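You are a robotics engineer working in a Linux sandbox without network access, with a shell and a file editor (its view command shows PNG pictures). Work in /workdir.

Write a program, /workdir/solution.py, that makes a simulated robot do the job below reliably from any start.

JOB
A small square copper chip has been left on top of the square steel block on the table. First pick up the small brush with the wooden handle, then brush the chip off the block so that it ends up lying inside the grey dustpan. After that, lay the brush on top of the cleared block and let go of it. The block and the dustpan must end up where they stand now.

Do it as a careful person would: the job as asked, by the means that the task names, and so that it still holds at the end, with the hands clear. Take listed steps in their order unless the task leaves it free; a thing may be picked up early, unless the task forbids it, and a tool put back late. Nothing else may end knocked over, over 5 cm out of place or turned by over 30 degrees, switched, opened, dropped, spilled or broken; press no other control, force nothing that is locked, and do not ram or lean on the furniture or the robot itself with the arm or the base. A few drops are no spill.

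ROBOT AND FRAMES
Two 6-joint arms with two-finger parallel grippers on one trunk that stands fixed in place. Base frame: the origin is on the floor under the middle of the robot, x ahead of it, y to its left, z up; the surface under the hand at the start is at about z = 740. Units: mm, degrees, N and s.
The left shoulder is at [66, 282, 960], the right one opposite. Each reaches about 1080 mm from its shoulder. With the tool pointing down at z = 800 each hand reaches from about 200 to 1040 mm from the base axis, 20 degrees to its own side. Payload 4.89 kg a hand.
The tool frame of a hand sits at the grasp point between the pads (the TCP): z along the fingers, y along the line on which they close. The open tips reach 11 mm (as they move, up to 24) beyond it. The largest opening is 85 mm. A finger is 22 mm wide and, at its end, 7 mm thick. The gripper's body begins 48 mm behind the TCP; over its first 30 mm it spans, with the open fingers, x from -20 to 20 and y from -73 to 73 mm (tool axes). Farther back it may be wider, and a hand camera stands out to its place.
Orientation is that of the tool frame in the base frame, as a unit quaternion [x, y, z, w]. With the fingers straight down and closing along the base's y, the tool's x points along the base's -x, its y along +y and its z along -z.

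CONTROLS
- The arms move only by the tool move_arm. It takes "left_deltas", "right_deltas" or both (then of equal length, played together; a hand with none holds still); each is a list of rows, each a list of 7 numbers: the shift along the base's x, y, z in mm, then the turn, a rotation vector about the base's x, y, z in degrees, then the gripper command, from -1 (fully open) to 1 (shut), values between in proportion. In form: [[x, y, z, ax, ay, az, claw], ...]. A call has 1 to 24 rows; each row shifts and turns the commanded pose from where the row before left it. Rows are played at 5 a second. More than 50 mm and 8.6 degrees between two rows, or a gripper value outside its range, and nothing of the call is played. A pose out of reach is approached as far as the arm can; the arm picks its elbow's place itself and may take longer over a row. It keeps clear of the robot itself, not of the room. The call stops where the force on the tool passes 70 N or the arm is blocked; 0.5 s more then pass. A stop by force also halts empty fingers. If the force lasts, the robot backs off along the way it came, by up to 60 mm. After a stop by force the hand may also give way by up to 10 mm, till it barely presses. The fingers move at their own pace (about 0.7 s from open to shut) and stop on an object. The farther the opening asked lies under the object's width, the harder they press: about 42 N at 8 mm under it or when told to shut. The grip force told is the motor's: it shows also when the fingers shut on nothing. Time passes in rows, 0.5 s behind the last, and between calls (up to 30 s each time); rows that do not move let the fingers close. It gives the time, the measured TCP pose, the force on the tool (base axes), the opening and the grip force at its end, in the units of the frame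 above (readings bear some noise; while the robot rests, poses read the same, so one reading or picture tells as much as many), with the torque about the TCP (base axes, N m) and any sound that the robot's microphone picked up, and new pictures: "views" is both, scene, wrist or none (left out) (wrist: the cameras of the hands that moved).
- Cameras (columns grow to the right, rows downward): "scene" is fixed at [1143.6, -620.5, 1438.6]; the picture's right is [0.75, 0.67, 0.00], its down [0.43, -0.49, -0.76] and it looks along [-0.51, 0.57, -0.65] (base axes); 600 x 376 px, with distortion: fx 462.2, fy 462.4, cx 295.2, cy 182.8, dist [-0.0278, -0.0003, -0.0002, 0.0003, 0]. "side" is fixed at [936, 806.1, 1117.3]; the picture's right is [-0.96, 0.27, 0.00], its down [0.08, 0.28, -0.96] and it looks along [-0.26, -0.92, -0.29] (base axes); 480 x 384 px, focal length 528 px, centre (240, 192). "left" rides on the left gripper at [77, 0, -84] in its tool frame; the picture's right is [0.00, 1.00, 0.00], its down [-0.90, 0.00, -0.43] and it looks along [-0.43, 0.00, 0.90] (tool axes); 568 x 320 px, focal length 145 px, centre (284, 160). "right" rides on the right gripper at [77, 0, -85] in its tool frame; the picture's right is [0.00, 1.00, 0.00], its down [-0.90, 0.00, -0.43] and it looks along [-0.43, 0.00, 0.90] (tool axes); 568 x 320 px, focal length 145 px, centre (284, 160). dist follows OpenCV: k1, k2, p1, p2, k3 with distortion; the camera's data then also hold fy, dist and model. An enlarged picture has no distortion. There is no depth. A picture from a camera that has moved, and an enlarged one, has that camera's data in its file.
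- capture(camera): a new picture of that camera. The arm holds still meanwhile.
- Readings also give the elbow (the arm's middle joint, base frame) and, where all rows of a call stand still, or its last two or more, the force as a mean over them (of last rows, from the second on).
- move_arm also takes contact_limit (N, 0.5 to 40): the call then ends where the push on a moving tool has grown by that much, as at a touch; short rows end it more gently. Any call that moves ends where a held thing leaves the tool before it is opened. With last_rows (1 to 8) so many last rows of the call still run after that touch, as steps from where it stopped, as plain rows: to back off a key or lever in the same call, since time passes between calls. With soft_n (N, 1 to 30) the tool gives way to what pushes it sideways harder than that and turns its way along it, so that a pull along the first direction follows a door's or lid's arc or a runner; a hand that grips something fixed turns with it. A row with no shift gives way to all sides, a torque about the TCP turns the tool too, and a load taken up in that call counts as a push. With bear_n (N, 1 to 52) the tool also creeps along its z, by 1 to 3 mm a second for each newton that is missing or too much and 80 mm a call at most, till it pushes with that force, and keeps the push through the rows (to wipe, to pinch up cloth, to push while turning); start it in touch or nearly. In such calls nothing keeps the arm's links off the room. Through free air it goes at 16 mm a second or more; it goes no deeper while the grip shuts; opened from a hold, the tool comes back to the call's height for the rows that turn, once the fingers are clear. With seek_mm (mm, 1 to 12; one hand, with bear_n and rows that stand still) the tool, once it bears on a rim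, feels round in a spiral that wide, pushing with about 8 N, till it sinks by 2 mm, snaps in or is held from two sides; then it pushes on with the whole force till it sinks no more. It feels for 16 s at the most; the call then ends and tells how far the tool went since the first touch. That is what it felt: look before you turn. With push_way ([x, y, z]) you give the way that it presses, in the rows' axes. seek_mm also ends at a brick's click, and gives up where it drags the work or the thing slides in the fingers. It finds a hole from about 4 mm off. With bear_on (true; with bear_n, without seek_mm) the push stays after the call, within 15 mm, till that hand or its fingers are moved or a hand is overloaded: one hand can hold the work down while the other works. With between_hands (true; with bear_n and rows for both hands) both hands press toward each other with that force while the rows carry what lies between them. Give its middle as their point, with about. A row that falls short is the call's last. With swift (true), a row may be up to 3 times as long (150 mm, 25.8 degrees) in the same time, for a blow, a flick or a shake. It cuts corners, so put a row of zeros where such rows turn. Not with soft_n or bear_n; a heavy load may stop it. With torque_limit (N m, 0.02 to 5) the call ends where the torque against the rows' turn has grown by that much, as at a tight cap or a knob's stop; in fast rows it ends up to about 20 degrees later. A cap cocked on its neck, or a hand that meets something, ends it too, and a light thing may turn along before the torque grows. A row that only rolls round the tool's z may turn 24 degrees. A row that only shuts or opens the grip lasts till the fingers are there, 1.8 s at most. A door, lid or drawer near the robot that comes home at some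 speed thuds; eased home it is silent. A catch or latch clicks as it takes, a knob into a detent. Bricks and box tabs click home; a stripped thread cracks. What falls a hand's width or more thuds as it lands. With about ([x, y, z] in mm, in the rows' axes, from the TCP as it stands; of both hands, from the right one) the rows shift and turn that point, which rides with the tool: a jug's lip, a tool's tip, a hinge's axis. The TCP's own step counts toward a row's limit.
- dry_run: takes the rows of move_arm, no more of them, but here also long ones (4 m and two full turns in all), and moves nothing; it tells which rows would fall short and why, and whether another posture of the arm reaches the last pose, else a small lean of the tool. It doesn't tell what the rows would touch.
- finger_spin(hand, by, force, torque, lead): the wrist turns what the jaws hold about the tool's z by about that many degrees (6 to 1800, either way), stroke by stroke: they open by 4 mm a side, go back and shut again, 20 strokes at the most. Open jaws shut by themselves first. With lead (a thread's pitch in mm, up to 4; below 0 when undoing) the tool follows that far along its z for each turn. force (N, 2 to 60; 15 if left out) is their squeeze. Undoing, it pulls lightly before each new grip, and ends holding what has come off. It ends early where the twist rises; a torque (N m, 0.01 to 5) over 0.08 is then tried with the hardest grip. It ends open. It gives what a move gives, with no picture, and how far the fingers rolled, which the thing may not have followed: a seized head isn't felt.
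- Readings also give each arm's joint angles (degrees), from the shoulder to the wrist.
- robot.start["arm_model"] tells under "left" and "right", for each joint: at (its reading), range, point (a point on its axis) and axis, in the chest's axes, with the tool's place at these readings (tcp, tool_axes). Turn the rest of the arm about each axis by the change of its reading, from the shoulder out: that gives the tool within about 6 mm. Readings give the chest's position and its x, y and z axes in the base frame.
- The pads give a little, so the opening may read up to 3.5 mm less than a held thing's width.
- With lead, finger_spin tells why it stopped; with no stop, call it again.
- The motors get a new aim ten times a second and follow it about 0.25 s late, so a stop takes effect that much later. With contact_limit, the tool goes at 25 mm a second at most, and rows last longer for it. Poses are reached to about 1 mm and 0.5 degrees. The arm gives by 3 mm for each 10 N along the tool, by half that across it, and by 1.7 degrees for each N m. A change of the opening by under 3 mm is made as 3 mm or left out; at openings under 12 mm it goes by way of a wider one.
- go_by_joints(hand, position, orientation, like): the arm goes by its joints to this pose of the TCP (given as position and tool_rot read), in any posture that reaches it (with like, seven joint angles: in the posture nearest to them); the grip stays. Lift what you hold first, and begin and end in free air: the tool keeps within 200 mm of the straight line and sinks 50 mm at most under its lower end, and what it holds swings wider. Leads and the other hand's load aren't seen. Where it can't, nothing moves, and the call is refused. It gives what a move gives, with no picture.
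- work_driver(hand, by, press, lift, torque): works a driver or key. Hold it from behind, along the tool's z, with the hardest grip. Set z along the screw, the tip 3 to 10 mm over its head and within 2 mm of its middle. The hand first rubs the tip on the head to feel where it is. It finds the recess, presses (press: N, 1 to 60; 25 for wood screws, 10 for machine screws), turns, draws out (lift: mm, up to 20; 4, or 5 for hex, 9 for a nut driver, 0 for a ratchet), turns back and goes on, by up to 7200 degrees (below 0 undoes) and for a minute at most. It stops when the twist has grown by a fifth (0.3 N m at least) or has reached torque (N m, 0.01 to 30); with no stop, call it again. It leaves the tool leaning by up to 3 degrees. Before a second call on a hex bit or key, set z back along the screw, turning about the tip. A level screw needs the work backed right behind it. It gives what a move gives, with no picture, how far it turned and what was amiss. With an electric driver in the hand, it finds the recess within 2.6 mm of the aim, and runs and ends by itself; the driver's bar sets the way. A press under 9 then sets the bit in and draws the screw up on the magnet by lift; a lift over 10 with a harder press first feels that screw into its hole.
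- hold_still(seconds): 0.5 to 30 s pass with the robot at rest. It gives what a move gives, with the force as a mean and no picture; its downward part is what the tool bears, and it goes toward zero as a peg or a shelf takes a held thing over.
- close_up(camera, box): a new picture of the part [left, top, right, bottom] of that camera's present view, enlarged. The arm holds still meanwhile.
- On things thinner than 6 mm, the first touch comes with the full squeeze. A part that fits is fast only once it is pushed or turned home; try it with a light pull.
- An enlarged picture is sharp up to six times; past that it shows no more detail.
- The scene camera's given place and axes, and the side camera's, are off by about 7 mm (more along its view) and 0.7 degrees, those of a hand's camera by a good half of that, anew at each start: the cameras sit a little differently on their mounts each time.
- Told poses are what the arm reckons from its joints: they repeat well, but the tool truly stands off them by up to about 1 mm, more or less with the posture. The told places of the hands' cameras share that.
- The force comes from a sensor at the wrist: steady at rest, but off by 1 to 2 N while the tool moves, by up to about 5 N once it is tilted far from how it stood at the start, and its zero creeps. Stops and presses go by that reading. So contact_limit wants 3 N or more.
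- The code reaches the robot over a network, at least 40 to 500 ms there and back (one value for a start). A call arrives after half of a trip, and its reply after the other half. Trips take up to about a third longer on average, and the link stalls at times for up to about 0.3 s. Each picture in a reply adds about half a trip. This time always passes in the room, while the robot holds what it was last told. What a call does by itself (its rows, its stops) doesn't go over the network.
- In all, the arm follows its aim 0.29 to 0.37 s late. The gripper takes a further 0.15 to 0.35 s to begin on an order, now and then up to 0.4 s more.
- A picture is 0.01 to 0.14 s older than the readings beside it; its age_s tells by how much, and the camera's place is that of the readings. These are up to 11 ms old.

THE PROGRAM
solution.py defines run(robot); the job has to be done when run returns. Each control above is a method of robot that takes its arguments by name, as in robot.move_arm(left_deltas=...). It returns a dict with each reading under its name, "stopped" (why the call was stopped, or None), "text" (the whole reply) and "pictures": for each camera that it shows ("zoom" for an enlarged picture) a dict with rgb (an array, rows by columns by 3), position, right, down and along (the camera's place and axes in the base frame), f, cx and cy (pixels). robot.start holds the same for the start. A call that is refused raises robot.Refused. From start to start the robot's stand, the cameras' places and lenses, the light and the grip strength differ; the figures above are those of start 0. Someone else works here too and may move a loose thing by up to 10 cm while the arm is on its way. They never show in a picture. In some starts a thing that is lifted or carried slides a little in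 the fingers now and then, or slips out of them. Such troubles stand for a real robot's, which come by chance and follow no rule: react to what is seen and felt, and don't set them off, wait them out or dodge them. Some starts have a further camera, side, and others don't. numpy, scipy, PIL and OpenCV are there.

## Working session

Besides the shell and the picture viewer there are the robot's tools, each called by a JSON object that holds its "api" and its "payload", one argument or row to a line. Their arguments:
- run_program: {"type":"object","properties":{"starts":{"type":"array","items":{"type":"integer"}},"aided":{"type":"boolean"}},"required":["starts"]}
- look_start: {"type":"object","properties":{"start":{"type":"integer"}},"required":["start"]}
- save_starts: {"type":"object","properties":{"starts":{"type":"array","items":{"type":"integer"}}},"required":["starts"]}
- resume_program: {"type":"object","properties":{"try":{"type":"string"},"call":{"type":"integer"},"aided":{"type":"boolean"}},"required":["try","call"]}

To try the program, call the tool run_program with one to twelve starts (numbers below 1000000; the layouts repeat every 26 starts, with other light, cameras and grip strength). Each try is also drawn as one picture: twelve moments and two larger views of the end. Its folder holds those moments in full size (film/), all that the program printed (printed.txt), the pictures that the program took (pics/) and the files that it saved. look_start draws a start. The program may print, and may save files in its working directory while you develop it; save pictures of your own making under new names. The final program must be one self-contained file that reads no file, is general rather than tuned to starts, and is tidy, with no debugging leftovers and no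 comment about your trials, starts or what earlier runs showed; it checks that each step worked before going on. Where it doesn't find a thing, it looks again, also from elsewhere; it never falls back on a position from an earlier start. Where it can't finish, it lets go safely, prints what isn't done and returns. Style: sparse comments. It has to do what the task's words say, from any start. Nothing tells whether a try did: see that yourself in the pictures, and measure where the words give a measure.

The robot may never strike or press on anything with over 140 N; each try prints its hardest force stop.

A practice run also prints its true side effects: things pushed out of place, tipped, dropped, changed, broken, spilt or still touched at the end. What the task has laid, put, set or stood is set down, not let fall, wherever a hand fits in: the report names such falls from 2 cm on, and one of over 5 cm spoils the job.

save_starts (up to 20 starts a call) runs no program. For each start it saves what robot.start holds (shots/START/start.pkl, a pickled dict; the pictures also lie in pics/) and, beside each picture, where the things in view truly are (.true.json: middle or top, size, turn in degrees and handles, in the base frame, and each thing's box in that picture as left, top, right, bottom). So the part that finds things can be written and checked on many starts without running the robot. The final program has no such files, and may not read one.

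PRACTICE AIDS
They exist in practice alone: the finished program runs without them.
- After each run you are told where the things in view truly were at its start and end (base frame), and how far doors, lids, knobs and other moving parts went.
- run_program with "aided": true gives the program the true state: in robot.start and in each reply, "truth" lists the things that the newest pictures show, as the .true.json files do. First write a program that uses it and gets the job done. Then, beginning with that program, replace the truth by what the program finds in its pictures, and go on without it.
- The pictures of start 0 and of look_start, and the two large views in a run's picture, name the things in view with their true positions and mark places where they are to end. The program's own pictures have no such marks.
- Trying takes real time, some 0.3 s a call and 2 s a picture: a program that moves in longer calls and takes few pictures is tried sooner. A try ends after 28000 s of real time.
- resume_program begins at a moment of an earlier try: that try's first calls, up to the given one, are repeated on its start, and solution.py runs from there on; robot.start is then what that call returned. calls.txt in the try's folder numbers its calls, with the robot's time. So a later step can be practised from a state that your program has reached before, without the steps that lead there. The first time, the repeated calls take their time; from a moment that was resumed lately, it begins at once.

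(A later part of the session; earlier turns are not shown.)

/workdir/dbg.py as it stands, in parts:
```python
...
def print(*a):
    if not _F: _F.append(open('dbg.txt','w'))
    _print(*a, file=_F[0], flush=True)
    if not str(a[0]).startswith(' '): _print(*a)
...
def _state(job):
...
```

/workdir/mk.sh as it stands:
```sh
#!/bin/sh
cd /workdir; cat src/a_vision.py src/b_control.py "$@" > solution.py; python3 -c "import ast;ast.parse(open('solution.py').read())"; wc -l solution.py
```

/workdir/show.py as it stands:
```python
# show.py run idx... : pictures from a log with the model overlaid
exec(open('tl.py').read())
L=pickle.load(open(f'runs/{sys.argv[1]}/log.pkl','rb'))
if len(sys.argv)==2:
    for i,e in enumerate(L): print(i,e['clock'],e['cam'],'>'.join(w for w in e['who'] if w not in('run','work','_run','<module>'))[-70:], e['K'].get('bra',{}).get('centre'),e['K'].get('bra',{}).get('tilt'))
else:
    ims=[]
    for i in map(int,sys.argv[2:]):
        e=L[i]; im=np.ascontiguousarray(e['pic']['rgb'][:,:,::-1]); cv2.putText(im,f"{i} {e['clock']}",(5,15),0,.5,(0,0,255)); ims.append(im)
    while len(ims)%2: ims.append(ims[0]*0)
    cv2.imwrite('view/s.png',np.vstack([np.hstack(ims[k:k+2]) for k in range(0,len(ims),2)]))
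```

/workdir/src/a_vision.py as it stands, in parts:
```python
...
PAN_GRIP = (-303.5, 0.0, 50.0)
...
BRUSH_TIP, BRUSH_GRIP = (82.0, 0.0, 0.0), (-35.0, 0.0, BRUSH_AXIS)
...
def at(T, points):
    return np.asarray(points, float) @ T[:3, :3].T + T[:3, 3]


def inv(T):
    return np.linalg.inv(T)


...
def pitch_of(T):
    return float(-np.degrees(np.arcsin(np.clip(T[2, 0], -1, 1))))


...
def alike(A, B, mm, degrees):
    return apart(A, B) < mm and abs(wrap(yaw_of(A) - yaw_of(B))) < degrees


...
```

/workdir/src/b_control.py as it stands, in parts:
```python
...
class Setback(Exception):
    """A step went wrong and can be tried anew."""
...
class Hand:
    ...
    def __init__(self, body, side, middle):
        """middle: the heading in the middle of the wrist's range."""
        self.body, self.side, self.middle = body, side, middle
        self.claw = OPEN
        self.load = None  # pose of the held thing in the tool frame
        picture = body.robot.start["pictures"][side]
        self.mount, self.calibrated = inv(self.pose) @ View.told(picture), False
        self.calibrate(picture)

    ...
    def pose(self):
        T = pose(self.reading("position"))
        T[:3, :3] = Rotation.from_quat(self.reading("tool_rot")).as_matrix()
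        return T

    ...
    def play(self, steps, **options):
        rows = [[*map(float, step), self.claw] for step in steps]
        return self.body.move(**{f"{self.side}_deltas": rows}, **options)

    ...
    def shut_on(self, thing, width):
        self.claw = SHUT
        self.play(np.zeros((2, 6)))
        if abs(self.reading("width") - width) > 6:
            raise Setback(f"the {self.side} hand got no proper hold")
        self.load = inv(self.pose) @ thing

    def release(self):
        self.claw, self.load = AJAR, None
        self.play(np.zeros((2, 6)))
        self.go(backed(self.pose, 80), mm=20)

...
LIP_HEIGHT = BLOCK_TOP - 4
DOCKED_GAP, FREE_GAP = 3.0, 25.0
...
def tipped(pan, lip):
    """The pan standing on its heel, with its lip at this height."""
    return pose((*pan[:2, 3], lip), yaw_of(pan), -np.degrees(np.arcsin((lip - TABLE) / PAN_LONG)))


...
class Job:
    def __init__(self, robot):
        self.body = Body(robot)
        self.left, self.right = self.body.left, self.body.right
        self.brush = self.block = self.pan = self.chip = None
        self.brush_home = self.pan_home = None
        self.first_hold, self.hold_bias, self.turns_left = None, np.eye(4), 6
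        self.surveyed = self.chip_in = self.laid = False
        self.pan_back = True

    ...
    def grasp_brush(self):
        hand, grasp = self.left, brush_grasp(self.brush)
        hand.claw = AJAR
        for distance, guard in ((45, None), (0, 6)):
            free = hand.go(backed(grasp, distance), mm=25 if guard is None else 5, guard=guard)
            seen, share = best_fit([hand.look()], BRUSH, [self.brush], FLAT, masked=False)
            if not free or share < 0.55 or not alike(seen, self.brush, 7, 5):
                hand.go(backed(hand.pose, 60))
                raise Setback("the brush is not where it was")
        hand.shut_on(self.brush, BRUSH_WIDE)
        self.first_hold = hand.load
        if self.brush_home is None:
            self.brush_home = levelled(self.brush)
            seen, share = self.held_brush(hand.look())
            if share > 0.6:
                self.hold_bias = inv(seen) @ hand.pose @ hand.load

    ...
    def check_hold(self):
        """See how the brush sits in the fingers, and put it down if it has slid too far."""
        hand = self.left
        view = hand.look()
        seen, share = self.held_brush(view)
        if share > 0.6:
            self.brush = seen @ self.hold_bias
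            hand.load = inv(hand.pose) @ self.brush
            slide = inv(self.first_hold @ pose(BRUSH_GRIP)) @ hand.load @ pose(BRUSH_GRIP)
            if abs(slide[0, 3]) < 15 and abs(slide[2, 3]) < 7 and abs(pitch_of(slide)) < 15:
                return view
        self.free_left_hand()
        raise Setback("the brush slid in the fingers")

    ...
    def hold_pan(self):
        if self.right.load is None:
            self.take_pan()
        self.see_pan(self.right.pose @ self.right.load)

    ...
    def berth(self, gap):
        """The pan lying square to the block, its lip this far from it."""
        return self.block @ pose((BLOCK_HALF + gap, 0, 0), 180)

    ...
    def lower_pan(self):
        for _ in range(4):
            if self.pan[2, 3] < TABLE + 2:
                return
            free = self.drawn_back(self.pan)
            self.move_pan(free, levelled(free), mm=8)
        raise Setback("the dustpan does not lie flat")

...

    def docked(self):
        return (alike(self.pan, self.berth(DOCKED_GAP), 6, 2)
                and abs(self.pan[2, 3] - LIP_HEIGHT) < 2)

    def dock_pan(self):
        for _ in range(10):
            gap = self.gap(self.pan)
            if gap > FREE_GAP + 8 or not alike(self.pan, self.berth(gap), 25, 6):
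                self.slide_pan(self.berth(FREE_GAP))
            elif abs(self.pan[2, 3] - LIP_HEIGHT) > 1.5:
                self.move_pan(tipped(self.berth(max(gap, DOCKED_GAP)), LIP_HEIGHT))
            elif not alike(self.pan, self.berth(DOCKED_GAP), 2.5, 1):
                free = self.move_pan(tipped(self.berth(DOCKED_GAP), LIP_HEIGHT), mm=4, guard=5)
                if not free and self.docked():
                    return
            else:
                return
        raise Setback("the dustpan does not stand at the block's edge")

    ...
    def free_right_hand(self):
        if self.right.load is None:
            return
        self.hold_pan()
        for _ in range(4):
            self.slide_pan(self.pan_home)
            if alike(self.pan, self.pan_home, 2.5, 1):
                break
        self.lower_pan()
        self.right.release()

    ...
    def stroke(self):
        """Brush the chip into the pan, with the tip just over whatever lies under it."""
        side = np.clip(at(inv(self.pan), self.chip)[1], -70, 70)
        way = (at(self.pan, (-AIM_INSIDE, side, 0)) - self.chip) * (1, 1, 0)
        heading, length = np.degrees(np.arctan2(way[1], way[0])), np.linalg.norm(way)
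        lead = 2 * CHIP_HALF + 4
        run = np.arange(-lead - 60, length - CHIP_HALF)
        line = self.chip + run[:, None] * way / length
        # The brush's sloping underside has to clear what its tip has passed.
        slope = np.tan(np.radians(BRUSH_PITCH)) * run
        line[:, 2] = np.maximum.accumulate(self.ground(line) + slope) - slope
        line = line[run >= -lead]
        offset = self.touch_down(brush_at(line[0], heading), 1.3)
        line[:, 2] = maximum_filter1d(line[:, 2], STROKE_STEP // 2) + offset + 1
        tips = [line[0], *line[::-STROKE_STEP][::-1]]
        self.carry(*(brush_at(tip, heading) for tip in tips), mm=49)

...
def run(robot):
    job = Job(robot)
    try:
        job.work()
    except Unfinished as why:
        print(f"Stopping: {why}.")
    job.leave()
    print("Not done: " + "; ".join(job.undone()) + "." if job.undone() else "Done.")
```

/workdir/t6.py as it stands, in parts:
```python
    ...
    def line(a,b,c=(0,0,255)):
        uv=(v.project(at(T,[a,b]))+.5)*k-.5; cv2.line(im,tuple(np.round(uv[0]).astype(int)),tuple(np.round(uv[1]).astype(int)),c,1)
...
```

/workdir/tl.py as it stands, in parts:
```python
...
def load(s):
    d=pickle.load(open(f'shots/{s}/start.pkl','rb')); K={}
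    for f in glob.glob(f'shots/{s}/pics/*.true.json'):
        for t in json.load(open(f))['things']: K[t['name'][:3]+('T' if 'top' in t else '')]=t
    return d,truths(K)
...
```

View /workdir/runs/023_start4/film.png

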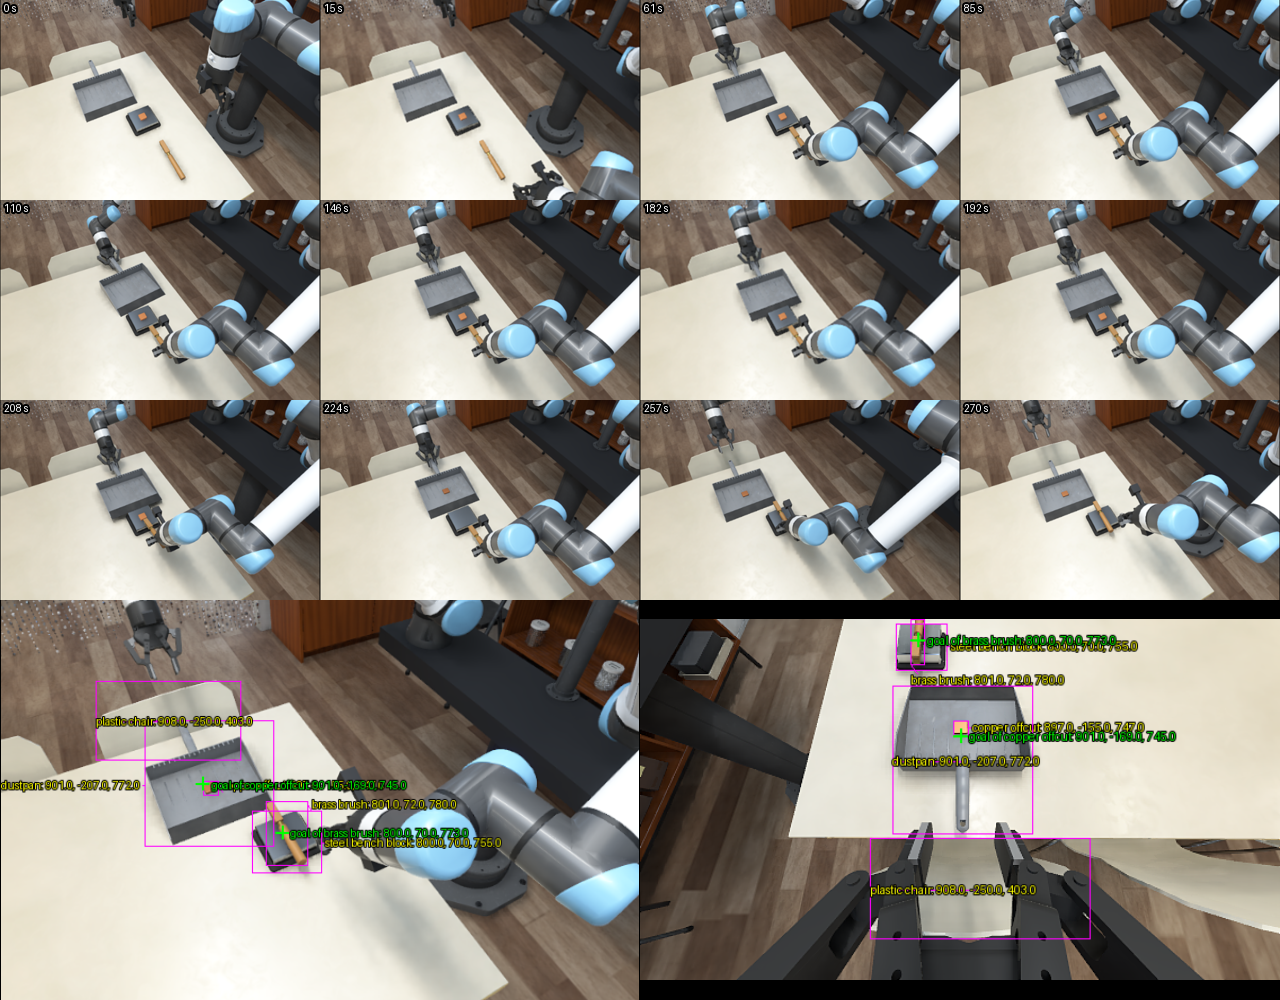

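```bash
cd /workdir && cat > t18.py <<'EOF'
exec(open('tl.py').read())
exec(open('src/b_control.py').read())
np.set_printoptions(precision=1,suppress=True)
L=pickle.load(open(f'runs/{sys.argv[1]}/log.pkl','rb'))
for i,e in enumerate(L):
    if e['cam']=='right' and e['load']['right'] is not None:
        T=e['tool']['right']; t=e['K']['dusT']
        lip=740+(t['top'][2]-745)*218.5/85
        P=tipped(pose(t['top'],t['yaw'])@pose((133.5,0,0)),max(lip,740))
        print(i,e['clock'],T[:3,3],'tilt %.1f'%-pitch_of(T),'tcp in pan',at(inv(P),T[:3,3]),'lip %.0f'%lip, 'rel tilt %.1f'%(-pitch_of(T)+pitch_of(P)))
EOF
python3 t18.py 023_start4; python3 show.py 023_start4 15 17 21 29; grep -n "finger_force\|grip" runs/023_start4/dbg.txt | head -3 | cut -c 150-
```

```text
14 61.9 [ 899.2 -338.   791.3] tilt 40.0 tcp in pan [-301.5    0.8   51.3] lip 740 rel tilt 40.0
15 66.6 [ 799.4 -307.   790.9] tilt 40.2 tcp in pan [-302.5   -1.3   50.9] lip 740 rel tilt 40.2
16 69.9 [ 797.9 -310.9  781.5] tilt 47.0 tcp in pan [-304.9    0.1   42.5] lip 743 rel tilt 46.4
17 73.3 [ 799.4 -313.3  771.1] tilt 52.8 tcp in pan [-307.4   -1.4   32.1] lip 743 rel tilt 52.2
18 76.7 [ 799.  -315.   761.5] tilt 59.9 tcp in pan [-306.9    1.    31. ] lip 763 rel tilt 53.8
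19 79.2 [ 799.1 -315.3  761.3] tilt 60.6 tcp in pan [-307.3    0.9   30.9] lip 763 rel tilt 54.6
20 81.7 [ 799.  -315.5  761.1] tilt 61.2 tcp in pan [-307.5    1.    30.7] lip 763 rel tilt 55.1
21 84.2 [ 797.8 -316.   761.1] tilt 61.4 tcp in pan [-307.     0.2   30.6] lip 763 rel tilt 55.3
23 89.3 [ 797.4 -315.5  761.1] tilt 61.5 tcp in pan [-307.7    0.6   28.5] lip 758 rel tilt 56.7
24 90.7 [ 798.1 -316.1  761.3] tilt 61.4 tcp in pan [-307.4   -1.2   27.6] lip 755 rel tilt 57.3
26 96.3 [ 798.3 -316.8  761.6] tilt 61.3 tcp in pan [-307.3    0.6   26.9] lip 753 rel tilt 57.9
27 97.8 [ 798.3 -316.8  761.6] tilt 61.3 tcp in pan [-307.3    0.6   26.9] lip 753 rel tilt 57.9
28 100.5 [ 800.9 -317.8  761.2] tilt 61.5 tcp in pan [-307.3    1.    26.5] lip 753 rel tilt 58.1
29 103.5 [ 793.6 -318.3  761.2] tilt 61.5 tcp in pan [-306.8    0.4   26.4] lip 753 rel tilt 58.1
31 109.1 [ 794.6 -318.2  764.4] tilt 62.7 tcp in pan [-310.7    0.    25.5] lip 743 rel tilt 62.0
32 110.7 [ 794.5 -318.2  764.5] tilt 62.7 tcp in pan [-311.    -1.9   25.6] lip 743 rel tilt 62.0
33 114.2 [ 801.5 -315.5  764.6] tilt 62.6 tcp in pan [-311.6   -2.    25.7] lip 743 rel tilt 62.0
38 138.6 [ 805.2 -299.7  790.5] tilt 39.5 tcp in pan [-302.2   -0.6   50.5] lip 740 rel tilt 39.5
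39 142.0 [ 800.2 -306.8  790.3] tilt 39.5 tcp in pan [-302.3   -1.2   50.3] lip 740 rel tilt 39.5
40 145.3 [ 798.4 -311.1  781.8] tilt 46.5 tcp in pan [-302.6   -0.4   48.9] lip 758 rel tilt 41.7
41 148.1 [ 799.  -311.8  778.3] tilt 48.3 tcp in pan [-303.4    1.    49.7] lip 768 rel tilt 40.9
42 150.6 [ 800.3 -311.6  778.9] tilt 47.9 tcp in pan [-303.4   -0.3   49.2] lip 766 rel tilt 41.2
43 154.1 [ 799.4 -289.5  778.8] tilt 48.0 tcp in pan [-302.3    1.6   49. ] lip 766 rel tilt 41.2
45 165.0 [ 798.9 -318.   804.7] tilt 47.9 tcp in pan [-334.3    1.1   68.8] lip 748 rel tilt 45.9
49 183.5 [ 798.9 -285.3  788.7] tilt 42.3 tcp in pan [-302.2    1.1   51.7] lip 748 rel tilt 40.3
50 186.3 [ 798.9 -288.6  782.4] tilt 46.8 tcp in pan [-302.3    1.1   51.6] lip 763 rel tilt 40.7
51 189.0 [ 800.1 -288.5  780.8] tilt 47.7 tcp in pan [-302.1   -0.1   51. ] lip 766 rel tilt 41.0
52 191.5 [ 800.1 -288.2  781.3] tilt 47.2 tcp in pan [-302.7   -0.1   51.6] lip 766 rel tilt 40.4
54 195.7 [ 800.1 -288.3  781.3] tilt 47.2 tcp in pan [-301.8   -0.1   51.5] lip 766 rel tilt 40.4
56 217.3 [ 800.  -288.3  781.4] tilt 47.1 tcp in pan [-302.1    0.    50.5] lip 763 rel tilt 41.0
57 218.5 [ 800.  -288.4  781.4] tilt 47.1 tcp in pan [-302.2    0.    50.6] lip 763 rel tilt 41.0
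58 220.0 [ 800.  -288.4  781.4] tilt 47.1 tcp in pan [-302.2    0.    50.6] lip 763 rel tilt 41.0
59 223.6 [ 800.7 -306.2  790.9] tilt 40.9 tcp in pan [-301.7   -0.7   50.9] lip 740 rel tilt 40.9
60 228.5 [ 899.  -338.4  790.1] tilt 41.1 tcp in pan [-302.9   -1.    50.1] lip 740 rel tilt 41.1
61 231.4 [ 901.  -337.9  790.1] tilt 41.0 tcp in pan [-302.4   -0.    50.1] lip 740 rel tilt 41.0

.3/-0.12 -7.6:6.37/6.6/-0.09 grip 26.6
```

View /workdir/view/s.png

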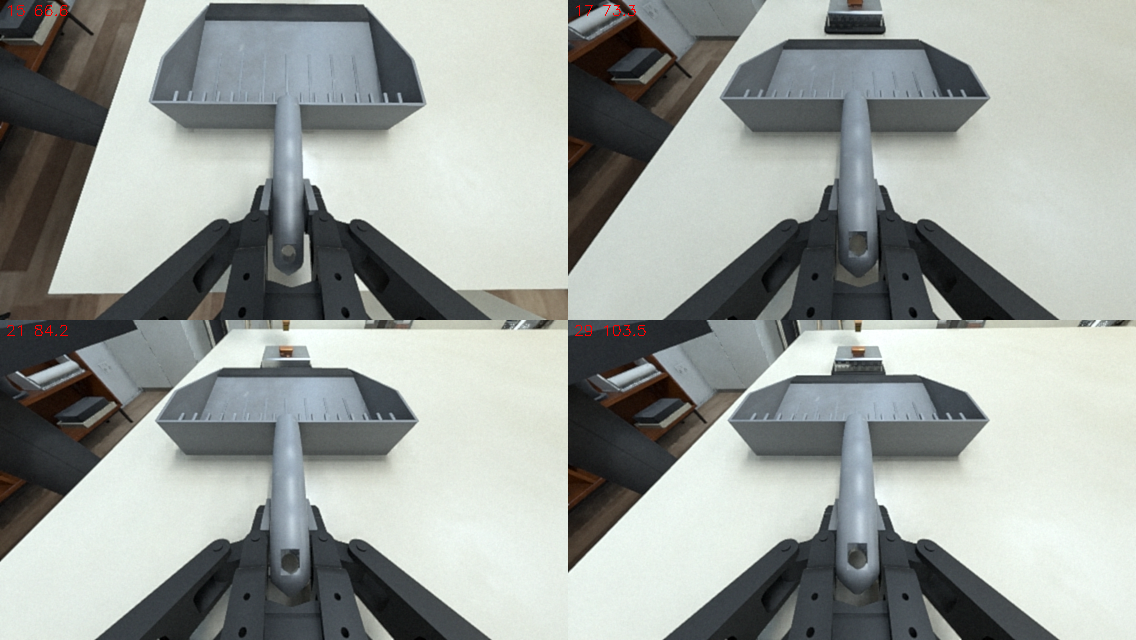

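```bash
cd /workdir && cat > ed.py <<'EOF'
class Src:
    def __init__(s,p): s.p=p; s.t=open(p).read()
    def rep(s,old,new):
        assert s.t.count(old)==1,(old,s.t.count(old)); s.t=s.t.replace(old,new)
    def between(s,a,b,new):
        i=s.t.index(a); j=s.t.index(b,i); s.t=s.t[:i]+new+s.t[j:]
    def save(s): open(s.p,'w').write(s.t)
EOF
python3 - <<'EOF'
from ed import Src
s=Src('src/b_control.py')
s.rep("        self.load = None  # pose of the held thing in the tool frame\n","        # The held thing's pose in the tool frame: now, and when it was taken.\n        self.load = self.taken = None\n")
s.rep("""        self.load = inv(self.pose) @ thing
""","""        self.load = self.taken = inv(self.pose) @ thing

    def holds_well(self, grip):
        slide = inv(self.taken @ pose(grip)) @ self.load @ pose(grip)
        return abs(slide[0, 3]) < 15 and abs(slide[2, 3]) < 7 and abs(pitch_of(slide)) < 15
""")
s.rep("self.first_hold, self.hold_bias, self.turns_left = None, np.eye(4), 6","self.hold_bias, self.turns_left = np.eye(4), 6")
s.rep("        self.first_hold = hand.load\n","")
s.between("            slide = inv(self.first_hold","                return view","            if hand.holds_well(BRUSH_GRIP):\n")
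s.rep("""            gap = self.gap(self.pan)
            if gap >""","""            if not self.right.holds_well(PAN_GRIP):
                self.lower_pan()
                self.right.release()
                raise Setback("the dustpan slid in the fingers")
            gap = self.gap(self.pan)
            if gap >""")
s.between("    def docked(self)","    def dock_pan",'''    def docked(self, sag=2.0):
        return (alike(self.pan, self.berth(DOCKED_GAP), 6, 2)
                and -sag < self.pan[2, 3] - LIP_HEIGHT < 2)

''')
s.rep("""        line[:, 2] = maximum_filter1d""","""        self.hold_pan()
        if not self.docked(sag=8):
            raise Setback("the dustpan has sagged")
        line[:, 2] = maximum_filter1d""")
s.save()
EOF
./mk.sh dbg.py
```

```text
1175 solution.py
```

{"api": "run_program", "payload": {
  "starts": [4,35,36,37,38,39,40,41,42,43,44,45],
  "aided": true
}}

```text
start 4: the program ran to its end; ended at 207 s after 155 calls; force stops 0; side effects: none; picture: runs/024_start4/film.png
truly, at the start (base frame, mm): brass brush middle [780.0, 285.0, 750.0], turned -180.0 degrees; copper offcut middle [800.0, 70.0, 773.0], turned 90.0 degrees; dustpan top [900.0, -170.0, 745.0], turned 90.0 degrees; steel bench block middle [800.0, 70.0, 755.0], turned 90.0 degrees; dustpan middle [900.0, -208.0, 772.0], turned 90.0 degrees
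truly, at the end (base frame, mm): brass brush middle [800.0, 71.0, 780.0], turned 180.0 degrees; copper offcut middle [892.0, -156.0, 747.0], turned 91.0 degrees; dustpan top [899.0, -171.0, 745.0], turned 91.0 degrees; steel bench block middle [800.0, 70.0, 755.0], turned 90.0 degrees; dustpan middle [899.0, -208.0, 772.0], turned 91.0 degrees
Trying again: the brush is not where it was.
Trying again: the left hand lost its hold.
Done.

start 35: the program ran to its end; ended at 121 s after 106 calls; force stops 0; side effects: none; picture: runs/024_start35/film.png
truly, at the start (base frame, mm): brass brush middle [780.0, 185.0, 750.0], turned -180.0 degrees; copper offcut middle [800.0, -30.0, 773.0], turned 90.0 degrees; dustpan top [900.0, -270.0, 745.0], turned 90.0 degrees; steel bench block middle [800.0, -30.0, 755.0], turned 90.0 degrees; dustpan middle [900.0, -308.0, 772.0], turned 90.0 degrees
truly, at the end (base frame, mm): brass brush middle [801.0, -28.0, 780.0], turned 180.0 degrees; copper offcut middle [893.0, -256.0, 747.0], turned 91.0 degrees; dustpan top [900.0, -270.0, 745.0], turned 90.0 degrees; steel bench block middle [800.0, -30.0, 755.0], turned 90.0 degrees; dustpan middle [900.0, -308.0, 772.0], turned 90.0 degrees
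Done.

start 36: the program ran to its end; ended at 150 s after 115 calls; force stops 0; side effects: none; picture: runs/024_start36/film.png
truly, at the start (base frame, mm): brass brush middle [780.0, 285.0, 750.0], turned -180.0 degrees; copper offcut middle [800.0, 70.0, 773.0], turned 90.0 degrees; dustpan top [900.0, -170.0, 745.0], turned 90.0 degrees; steel bench block middle [800.0, 70.0, 755.0], turned 90.0 degrees
truly, at the end (base frame, mm): brass brush middle [800.0, 71.0, 780.0], turned 180.0 degrees; copper offcut middle [898.0, -153.0, 747.0], turned 90.0 degrees; dustpan top [901.0, -170.0, 745.0], turned 90.0 degrees; steel bench block middle [800.0, 70.0, 755.0], turned 90.0 degrees; dustpan middle [901.0, -208.0, 772.0], turned 90.0 degrees
Trying again: the brush is not where it was.
Done.

start 37: the program ran to its end; ended at 154 s after 114 calls; force stops 0; side effects: none; picture: runs/024_start37/film.png
truly, at the start (base frame, mm): brass brush middle [780.0, 235.0, 750.0], turned -180.0 degrees; copper offcut middle [800.0, 20.0, 773.0], turned 90.0 degrees; dustpan top [900.0, -220.0, 745.0], turned 90.0 degrees; steel bench block middle [800.0, 20.0, 755.0], turned 90.0 degrees; dustpan middle [900.0, -258.0, 772.0], turned 90.0 degrees
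truly, at the end (base frame, mm): brass brush middle [800.0, 22.0, 780.0], turned -180.0 degrees; copper offcut middle [895.0, -207.0, 747.0], turned 90.0 degrees; dustpan top [900.0, -220.0, 745.0], turned 90.0 degrees; steel bench block middle [800.0, 20.0, 755.0], turned 90.0 degrees; dustpan middle [900.0, -258.0, 772.0], turned 90.0 degrees
Trying again: the brush is not where it was.
Done.

start 38: the program ran to its end; ended at 136 s after 104 calls; force stops 0; side effects: none; picture: runs/024_start38/film.png
truly, at the start (base frame, mm): brass brush middle [780.0, 285.0, 750.0], turned -180.0 degrees; copper offcut middle [800.0, 70.0, 773.0], turned 90.0 degrees; dustpan top [900.0, -170.0, 745.0], turned 90.0 degrees; steel bench block middle [800.0, 70.0, 755.0], turned 90.0 degrees; dustpan middle [900.0, -208.0, 772.0], turned 90.0 degrees
truly, at the end (base frame, mm): brass brush middle [800.0, 72.0, 780.0], turned 180.0 degrees; copper offcut middle [893.0, -153.0, 747.0], turned 91.0 degrees; dustpan top [899.0, -170.0, 745.0], turned 90.0 degrees; steel bench block middle [800.0, 70.0, 755.0], turned 90.0 degrees; dustpan middle [899.0, -207.0, 772.0], turned 90.0 degrees
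Done.

start 39: the program ran to its end; ended at 284 s after 198 calls; force stops 0; side effects: none; picture: runs/024_start39/film.png
truly, at the start (base frame, mm): brass brush middle [780.0, 235.0, 750.0], turned -180.0 degrees; copper offcut middle [800.0, 20.0, 773.0], turned 90.0 degrees; dustpan top [900.0, -220.0, 745.0], turned 90.0 degrees; steel bench block middle [800.0, 20.0, 755.0], turned 90.0 degrees; dustpan middle [900.0, -258.0, 772.0], turned 90.0 degrees
truly, at the end (base frame, mm): brass brush middle [800.0, 21.0, 780.0], turned -180.0 degrees; copper offcut middle [896.0, -207.0, 747.0], turned 91.0 degrees; dustpan top [899.0, -219.0, 745.0], turned 91.0 degrees; steel bench block middle [800.0, 20.0, 755.0], turned 90.0 degrees; dustpan middle [899.0, -257.0, 772.0], turned 91.0 degrees
Trying again: the left hand lost its hold.
Trying again: the left hand lost its hold.
Trying again: the brush is not where it was.
Trying again: the dustpan slid in the fingers.
Done.

start 40: the program ran to its end; ended at 171 s after 128 calls; force stops 0; side effects: none; picture: runs/024_start40/film.png
truly, at the start (base frame, mm): brass brush middle [780.0, 285.0, 750.0], turned -180.0 degrees; copper offcut middle [800.0, 70.0, 773.0], turned 90.0 degrees; dustpan top [900.0, -170.0, 745.0], turned 90.0 degrees; steel bench block middle [800.0, 70.0, 755.0], turned 90.0 degrees; dustpan middle [900.0, -208.0, 772.0], turned 90.0 degrees
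truly, at the end (base frame, mm): brass brush middle [800.0, 73.0, 780.0], turned 180.0 degrees; copper offcut middle [892.0, -155.0, 747.0], turned 92.0 degrees; dustpan top [901.0, -171.0, 745.0], turned 90.0 degrees; steel bench block middle [800.0, 70.0, 755.0], turned 90.0 degrees; dustpan middle [901.0, -209.0, 772.0], turned 90.0 degrees
Trying again: the dustpan slid in the fingers.
Done.

start 41: the program ran to its end; ended at 135 s after 110 calls; force stops 0; side effects: none; picture: runs/024_start41/film.png
truly, at the start (base frame, mm): brass brush middle [780.0, 235.0, 750.0], turned -180.0 degrees; copper offcut middle [800.0, 20.0, 773.0], turned 90.0 degrees; dustpan top [900.0, -220.0, 745.0], turned 90.0 degrees; steel bench block middle [800.0, 20.0, 755.0], turned 90.0 degrees; dustpan middle [900.0, -258.0, 772.0], turned 90.0 degrees
truly, at the end (base frame, mm): brass brush middle [799.0, 22.0, 780.0], turned 180.0 degrees; copper offcut middle [892.0, -204.0, 747.0], turned 92.0 degrees; dustpan top [900.0, -219.0, 745.0], turned 90.0 degrees; steel bench block middle [800.0, 20.0, 755.0], turned 90.0 degrees; dustpan middle [900.0, -257.0, 772.0], turned 90.0 degrees
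Done.

start 42: the program ran to its end; ended at 180 s after 112 calls; force stops 0; side effects: none; picture: runs/024_start42/film.png
truly, at the start (base frame, mm): brass brush middle [780.0, 235.0, 750.0], turned -180.0 degrees; copper offcut middle [800.0, 20.0, 773.0], turned 90.0 degrees; dustpan top [900.0, -220.0, 745.0], turned 90.0 degrees; steel bench block middle [800.0, 20.0, 755.0], turned 90.0 degrees
truly, at the end (base frame, mm): brass brush middle [800.0, 22.0, 780.0], turned 180.0 degrees; copper offcut middle [895.0, -205.0, 747.0], turned 91.0 degrees; dustpan top [899.0, -220.0, 745.0], turned 90.0 degrees; steel bench block middle [800.0, 20.0, 755.0], turned 90.0 degrees; dustpan middle [899.0, -258.0, 772.0], turned 90.0 degrees
Done.

start 43: the program ran to its end; ended at 263 s after 195 calls; force stops 0; side effects: none; picture: runs/024_start43/film.png
truly, at the start (base frame, mm): brass brush middle [780.0, 235.0, 750.0], turned -180.0 degrees; copper offcut middle [800.0, 20.0, 773.0], turned 90.0 degrees; dustpan top [900.0, -220.0, 745.0], turned 90.0 degrees; steel bench block middle [800.0, 20.0, 755.0], turned 90.0 degrees; dustpan middle [900.0, -258.0, 772.0], turned 90.0 degrees
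truly, at the end (base frame, mm): brass brush middle [800.0, 22.0, 780.0], turned 180.0 degrees; copper offcut middle [897.0, -206.0, 747.0], turned 91.0 degrees; dustpan top [900.0, -220.0, 745.0], turned 90.0 degrees; steel bench block middle [800.0, 20.0, 755.0], turned 90.0 degrees; dustpan middle [900.0, -258.0, 772.0], turned 90.0 degrees
Trying again: the left hand lost its hold.
Trying again: the left hand lost its hold.
Trying again: the dustpan slid in the fingers.
Done.

start 44: the program ran to its end; ended at 209 s after 139 calls; force stops 0; side effects: none; picture: runs/024_start44/film.png
truly, at the start (base frame, mm): brass brush middle [780.0, 235.0, 750.0], turned -180.0 degrees; copper offcut middle [800.0, 20.0, 773.0], turned 90.0 degrees; dustpan top [900.0, -220.0, 745.0], turned 90.0 degrees; steel bench block middle [800.0, 20.0, 755.0], turned 90.0 degrees; dustpan middle [900.0, -258.0, 772.0], turned 90.0 degrees
truly, at the end (base frame, mm): brass brush middle [800.0, 23.0, 780.0], turned 179.0 degrees; copper offcut middle [892.0, -201.0, 747.0], turned 91.0 degrees; dustpan top [901.0, -220.0, 745.0], turned 90.0 degrees; steel bench block middle [800.0, 20.0, 755.0], turned 90.0 degrees; dustpan middle [901.0, -258.0, 772.0], turned 90.0 degrees
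Trying again: the left hand lost its hold.
Trying again: the dustpan slid in the fingers.
Done.

start 45: the program ran to its end; ended at 194 s after 130 calls; force stops 0; side effects: none; picture: runs/024_start45/film.png
truly, at the start (base frame, mm): brass brush middle [780.0, 235.0, 750.0], turned -180.0 degrees; copper offcut middle [800.0, 20.0, 773.0], turned 90.0 degrees; dustpan top [900.0, -220.0, 745.0], turned 90.0 degrees; steel bench block middle [800.0, 20.0, 755.0], turned 90.0 degrees; dustpan middle [900.0, -258.0, 772.0], turned 90.0 degrees
truly, at the end (base frame, mm): brass brush middle [801.0, 21.0, 780.0], turned -180.0 degrees; copper offcut middle [898.0, -207.0, 747.0], turned 90.0 degrees; dustpan top [901.0, -220.0, 745.0], turned 90.0 degrees; steel bench block middle [800.0, 20.0, 755.0], turned 90.0 degrees; dustpan middle [901.0, -258.0, 772.0], turned 90.0 degrees
Trying again: the dustpan slid in the fingers.
Done.
```

```bash
cd /workdir && for s in 39 40 43 44 45 41 35; do echo "== $s $(grep -o 'grip [0-9.]*' runs/024_start$s/dbg.txt | head -1)"; python3 t18.py 024_start$s | head -11 | cut -d']' -f2- | sed 's/tcp in pan//' ; done
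```

```text
== 39 grip 33.8
 tilt 40.0  [-303.7   -0.9   50.7] lip 740 rel tilt 40.0
 tilt 39.7  [-304.     0.2   50.6] lip 740 rel tilt 39.7
 tilt 46.8  [-306.6   -0.3   43.2] lip 745 rel tilt 45.5
 tilt 45.2  [-306.4   -0.8   43.4] lip 740 rel tilt 45.2
 tilt 39.8  [-304.    -0.7   51.2] lip 740 rel tilt 39.8
 tilt 46.8  [-304.7   -1.2   50.2] lip 761 rel tilt 41.4
 tilt 48.2  [-304.7   -0.8   50. ] lip 766 rel tilt 41.4
 tilt 48.1  [-304.5   -0.1   50.5] lip 766 rel tilt 41.3
 tilt 48.0  [-304.7   -0.1   50.4] lip 766 rel tilt 41.2
 tilt 48.0  [-305.     0.    49.4] lip 763 rel tilt 41.9
 tilt 48.0  [-304.1    0.    49.4] lip 763 rel tilt 41.9
== 40 grip 19.6
 tilt 39.9  [-303.5    1.1   51.8] lip 740 rel tilt 39.9
 tilt 39.9  [-303.1    0.    50.8] lip 740 rel tilt 39.9
 tilt 46.9  [-305.5   -0.9   44.1] lip 745 rel tilt 45.6
 tilt 45.9  [-306.    -1.    43.5] lip 740 rel tilt 45.9
 tilt 40.2  [-302.3   -0.4   51.5] lip 740 rel tilt 40.2
 tilt 47.0  [-303.1    0.6   51. ] lip 761 rel tilt 41.6
 tilt 48.9  [-303.8    0.3   50.2] lip 766 rel tilt 42.1
 tilt 48.9  [-303.4    1.1   49.7] lip 766 rel tilt 42.1
 tilt 48.8  [-303.3    1.3   49.5] lip 766 rel tilt 42.0
 tilt 48.8  [-303.1    1.4   49.4] lip 766 rel tilt 42.0
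 tilt 48.8  [-303.     1.3   49.6] lip 766 rel tilt 42.0
== 43 grip 34.0
 tilt 40.4  [-302.8    0.3   51.1] lip 740 rel tilt 40.4
 tilt 40.3  [-303.3    1.2   50.6] lip 740 rel tilt 40.3
 tilt 47.2  [-305.2    0.9   43.8] lip 745 rel tilt 45.8
 tilt 46.1  [-305.1    0.9   44.2] lip 743 rel tilt 45.5
 tilt 40.1  [-302.2    1.1   51.6] lip 740 rel tilt 40.1
 tilt 47.1  [-303.2   -0.2   51.4] lip 763 rel tilt 41.0
 tilt 47.7  [-302.6   -1.2   50.9] lip 766 rel tilt 41.0
 tilt 47.7  [-302.4   -0.3   50.7] lip 766 rel tilt 40.9
 tilt 47.7  [-302.4   -1.3   50.6] lip 766 rel tilt 40.9
 tilt 47.6  [-302.4   -1.2   50.7] lip 766 rel tilt 40.9
 tilt 47.7  [-302.8   -1.2   49.7] lip 763 rel tilt 41.6
== 44 grip 28.7
 tilt 39.8  [-302.7    1.6   51.2] lip 740 rel tilt 39.8
 tilt 39.7  [-302.8    2.1   51. ] lip 740 rel tilt 39.7
 tilt 46.5  [-305.4   -0.    42.4] lip 743 rel tilt 45.8
 tilt 39.9  [-304.1    0.4   51.4] lip 740 rel tilt 39.9
 tilt 47.0  [-304.5   -0.1   49.8] lip 761 rel tilt 41.6
 tilt 48.0  [-304.5    0.2   50.1] lip 766 rel tilt 41.2
 tilt 47.8  [-304.8    0.9   50.3] lip 766 rel tilt 41.0
 tilt 47.8  [-304.8    0.9   50.2] lip 766 rel tilt 41.0
 tilt 47.8  [-304.8    1.    50.2] lip 766 rel tilt 41.0
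 tilt 47.9  [-304.5    1.1   49.1] lip 763 rel tilt 41.8
 tilt 47.9  [-304.5    1.1   49.1] lip 763 rel tilt 41.8
== 45 grip 37.7
 tilt 40.0  [-302.5   -0.3   51.3] lip 740 rel tilt 40.0
 tilt 39.9  [-301.8    0.1   52.3] lip 743 rel tilt 39.2
 tilt 46.9  [-304.5   -0.8   44.7] lip 748 rel tilt 44.9
 tilt 51.9  [-308.8    1.5   33.5] lip 740 rel tilt 51.9
 tilt 40.0  [-301.4    1.8   51.1] lip 740 rel tilt 40.0
 tilt 47.0  [-302.5   -0.5   50.5] lip 763 rel tilt 40.9
 tilt 47.7  [-301.9   -0.8   50.4] lip 766 rel tilt 41.0
 tilt 47.7  [-302.4   -0.7   50.4] lip 766 rel tilt 40.9
 tilt 47.7  [-302.5   -1.7   50.4] lip 766 rel tilt 40.9
 tilt 47.7  [-302.5   -1.6   50.5] lip 766 rel tilt 40.9
 tilt 47.7  [-302.4   -1.5   49.7] lip 763 rel tilt 41.6
== 41 grip 21.7
 tilt 40.5  [-302.1    0.2   51. ] lip 740 rel tilt 40.5
 tilt 40.0  [-302.1    0.5   50.5] lip 740 rel tilt 40.0
 tilt 46.9  [-302.4    1.7   49.4] lip 758 rel tilt 42.2
 tilt 49.0  [-302.4   -0.9   49.1] lip 766 rel tilt 42.3
 tilt 48.8  [-302.3   -0.8   48.5] lip 763 rel tilt 42.7
 tilt 49.5  [-302.5   -1.1   49.2] lip 768 rel tilt 42.0
 tilt 48.8  [-302.8   -0.3   48.9] lip 766 rel tilt 42.0
 tilt 48.8  [-302.9   -1.2   48.8] lip 766 rel tilt 42.0
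 tilt 48.8  [-302.9   -1.2   48.9] lip 766 rel tilt 42.0
 tilt 48.8  [-303.1   -1.2   48. ] lip 763 rel tilt 42.7
 tilt 48.8  [-303.1   -1.2   48. ] lip 763 rel tilt 42.7
== 35 grip 33.7
 tilt 39.9  [-303.7   -0.2   51.3] lip 740 rel tilt 39.9
 tilt 39.8  [-303.9   -0.2   51.1] lip 740 rel tilt 39.8
 tilt 47.0  [-304.5   -0.7   49.1] lip 758 rel tilt 42.3
 tilt 49.1  [-305.5   -0.    48.9] lip 766 rel tilt 42.4
 tilt 48.7  [-304.6    0.8   48.7] lip 763 rel tilt 42.6
 tilt 49.4  [-305.     1.3   48.6] lip 766 rel tilt 42.6
 tilt 49.4  [-305.     1.3   48.6] lip 766 rel tilt 42.6
 tilt 49.3  [-305.     0.3   48.6] lip 766 rel tilt 42.6
 tilt 49.3  [-305.1    0.4   48.6] lip 766 rel tilt 42.6
 tilt 49.3  [-305.1    0.4   48.6] lip 766 rel tilt 42.6
 tilt 49.3  [-305.1    0.4   48.6] lip 766 rel tilt 42.6
```

```bash
cd /workdir && python3 - <<'EOF'
from ed import Src
s=Src('src/b_control.py')
s.rep("""    except Unfinished as why:
        print(f"Stopping: {why}.")""","""    except Exception as why:  # Whatever it was, nothing may stay in the hands.
        print(f"Stopping: {why}.")""")
s.save()
EOF
cat > x6.py <<'EOF'

import os
FAULT = int(os.getcwd().split('start')[-1]) % 6
_done = []
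def _loosen(job, hand, tag):
    _done.append(1); load = hand.load; hand.load = None
    hand.claw = 0.3; hand.play(np.zeros((3, 6))); hand.claw = 1.0; hand.play(np.zeros((3, 6))); hand.load = load
    print('INJECT', tag, _state(job)[-60:])
_carry = Job.carry
def carry(self, *goals, **how):
    if how.get('mm') == 49 and not _done:
        if FAULT in (0, 1, 2):
            n = (0, 4, 5)[FAULT]
            if n: _carry(self, *goals[:n], **how)
            _loosen(self, self.right, 'pan sag at %d' % n); goals = goals[n:]
        if FAULT == 3:
            _carry(self, *goals[:4], **how); _loosen(self, self.left, 'brush loose'); goals = goals[4:]
        if FAULT == 4:
            _done.append(1); goals = goals[:5]; print('INJECT short stroke')
    return _carry(self, *goals, **how)
Job.carry = carry
_sc = Job.see_chip
def sc(self, views):
    if FAULT == 5 and self.right.load is not None and not _done:
        for v in views: pass
        _done.append(1); print('INJECT blind'); return False
    return _sc(self, views)
Job.see_chip = sc
EOF
./mk.sh dbg.py x6.py
```

```text
1203 solution.py
```

{"api": "run_program", "payload": {
  "starts": [0,1,2,3,10,5],
  "aided": true
}}

```text
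start 0: the program ran to its end; ended at 203 s after 174 calls; force stops 0; side effects: none; picture: runs/025_start0/film.png
truly, at the start (base frame, mm): brass brush middle [780.0, 185.0, 750.0], turned -180.0 degrees; copper offcut middle [800.0, -30.0, 773.0], turned 90.0 degrees; dustpan top [900.0, -270.0, 745.0], turned 90.0 degrees; steel bench block middle [800.0, -30.0, 755.0], turned 90.0 degrees; dustpan middle [900.0, -308.0, 772.0], turned 90.0 degrees
truly, at the end (base frame, mm): brass brush middle [801.0, -27.0, 780.0], turned 180.0 degrees; copper offcut middle [903.0, -257.0, 747.0], turned -90.0 degrees; dustpan top [901.0, -270.0, 745.0], turned 90.0 degrees; steel bench block middle [800.0, -30.0, 755.0], turned 90.0 degrees; dustpan middle [901.0, -308.0, 772.0], turned 90.0 degrees
Trying again: the brush is not where it was.
INJECT pan sag at 0  lip 767.1/747.7 | chip [-1.1 -0.6  0.5] true in -52,-1 z773
Trying again: the dustpan slid in the fingers.
Done.

start 1: the program ran to its end; ended at 204 s after 166 calls; force stops 0; side effects: none; picture: runs/025_start1/film.png
truly, at the start (base frame, mm): brass brush middle [780.0, 285.0, 750.0], turned -180.0 degrees; copper offcut middle [800.0, 70.0, 773.0], turned 90.0 degrees; dustpan top [900.0, -170.0, 745.0], turned 90.0 degrees; steel bench block middle [800.0, 70.0, 755.0], turned 90.0 degrees; dustpan middle [900.0, -208.0, 772.0], turned 90.0 degrees
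truly, at the end (base frame, mm): brass brush middle [801.0, 73.0, 780.0], turned 180.0 degrees; copper offcut middle [895.0, -154.0, 747.0], turned 91.0 degrees; dustpan top [899.0, -170.0, 745.0], turned 91.0 degrees; steel bench block middle [800.0, 70.0, 755.0], turned 90.0 degrees; dustpan middle [900.0, -208.0, 772.0], turned 91.0 degrees
INJECT pan sag at 4 ] lip 766.4/747.7 | chip [-0.8 31.2  0.5] true in -18,1 z773
Trying again: the dustpan slid in the fingers.
Done.

start 2: the program ran to its end; ended at 225 s after 174 calls; force stops 0; side effects: none; picture: runs/025_start2/film.png
truly, at the start (base frame, mm): brass brush middle [780.0, 235.0, 750.0], turned -180.0 degrees; copper offcut middle [800.0, 20.0, 773.0], turned 90.0 degrees; dustpan top [900.0, -220.0, 745.0], turned 90.0 degrees; steel bench block middle [800.0, 20.0, 755.0], turned 90.0 degrees; dustpan middle [900.0, -258.0, 772.0], turned 90.0 degrees
truly, at the end (base frame, mm): brass brush middle [800.0, 22.0, 780.0], turned -180.0 degrees; copper offcut middle [898.0, -207.0, 747.0], turned -90.0 degrees; dustpan top [899.0, -218.0, 745.0], turned 90.0 degrees; steel bench block middle [800.0, 20.0, 755.0], turned 90.0 degrees; dustpan middle [899.0, -256.0, 772.0], turned 90.0 degrees
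Trying again: the brush is not where it was.
INJECT pan sag at 5 . ] lip 765.8/747.7 | chip [-1.4 58.1  8.5] true in 6,0 z765
Trying again: the dustpan slid in the fingers.
Done.

start 3: the program ran to its end; ended at 299 s after 236 calls; force stops 0; side effects: none; picture: runs/025_start3/film.png
truly, at the start (base frame, mm): brass brush middle [780.0, 185.0, 750.0], turned -180.0 degrees; copper offcut middle [800.0, -30.0, 773.0], turned 90.0 degrees; dustpan top [900.0, -270.0, 745.0], turned 90.0 degrees; steel bench block middle [800.0, -30.0, 755.0], turned 90.0 degrees
truly, at the end (base frame, mm): brass brush middle [801.0, -29.0, 780.0], turned 179.0 degrees; copper offcut middle [894.0, -254.0, 747.0], turned 90.0 degrees; dustpan top [901.0, -270.0, 745.0], turned 90.0 degrees; steel bench block middle [800.0, -30.0, 755.0], turned 90.0 degrees; dustpan middle [901.0, -308.0, 772.0], turned 90.0 degrees
INJECT brush loose ] lip 766.7/765.7 | chip [ 1.  34.5  0.5] true in -18,1 z773
Trying again: the left hand lost its hold.
Done.

start 10: the program ran to its end; ended at 390 s after 254 calls; force stops 0; side effects: none; picture: runs/025_start10/film.png
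truly, at the start (base frame, mm): brass brush middle [780.0, 285.0, 750.0], turned -180.0 degrees; copper offcut middle [800.0, 70.0, 773.0], turned 90.0 degrees; dustpan top [900.0, -170.0, 745.0], turned 90.0 degrees; steel bench block middle [800.0, 70.0, 755.0], turned 90.0 degrees; dustpan middle [900.0, -208.0, 772.0], turned 90.0 degrees
truly, at the end (base frame, mm): brass brush middle [799.0, 73.0, 779.0], turned 138.0 degrees; copper offcut middle [892.0, -159.0, 747.0], turned 80.0 degrees; dustpan top [900.0, -170.0, 745.0], turned 90.0 degrees; steel bench block middle [800.0, 70.0, 755.0], turned 90.0 degrees; dustpan middle [900.0, -208.0, 772.0], turned 90.0 degrees
Trying again: the left hand lost its hold.
Trying again: the left hand lost its hold.
Trying again: the left hand lost its hold.
Trying again: the left hand lost its hold.
Trying again: the left hand lost its hold.
Trying again: the left hand lost its hold.
INJECT short stroke
Done.

start 5: the program ran to its end; ended at 236 s after 183 calls; force stops 0; side effects: none; picture: runs/025_start5/film.png
truly, at the start (base frame, mm): brass brush middle [780.0, 235.0, 750.0], turned -180.0 degrees; copper offcut middle [800.0, 20.0, 773.0], turned 90.0 degrees; dustpan top [900.0, -220.0, 745.0], turned 90.0 degrees; steel bench block middle [800.0, 20.0, 755.0], turned 90.0 degrees; dustpan middle [900.0, -258.0, 772.0], turned 90.0 degrees
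truly, at the end (base frame, mm): brass brush middle [799.0, 23.0, 780.0], turned 180.0 degrees; copper offcut middle [892.0, -204.0, 747.0], turned 91.0 degrees; dustpan top [901.0, -220.0, 745.0], turned 90.0 degrees; steel bench block middle [800.0, 20.0, 755.0], turned 90.0 degrees; dustpan middle [901.0, -258.0, 772.0], turned 90.0 degrees
INJECT blind
Trying again: the chip is not in sight.
Done.
```

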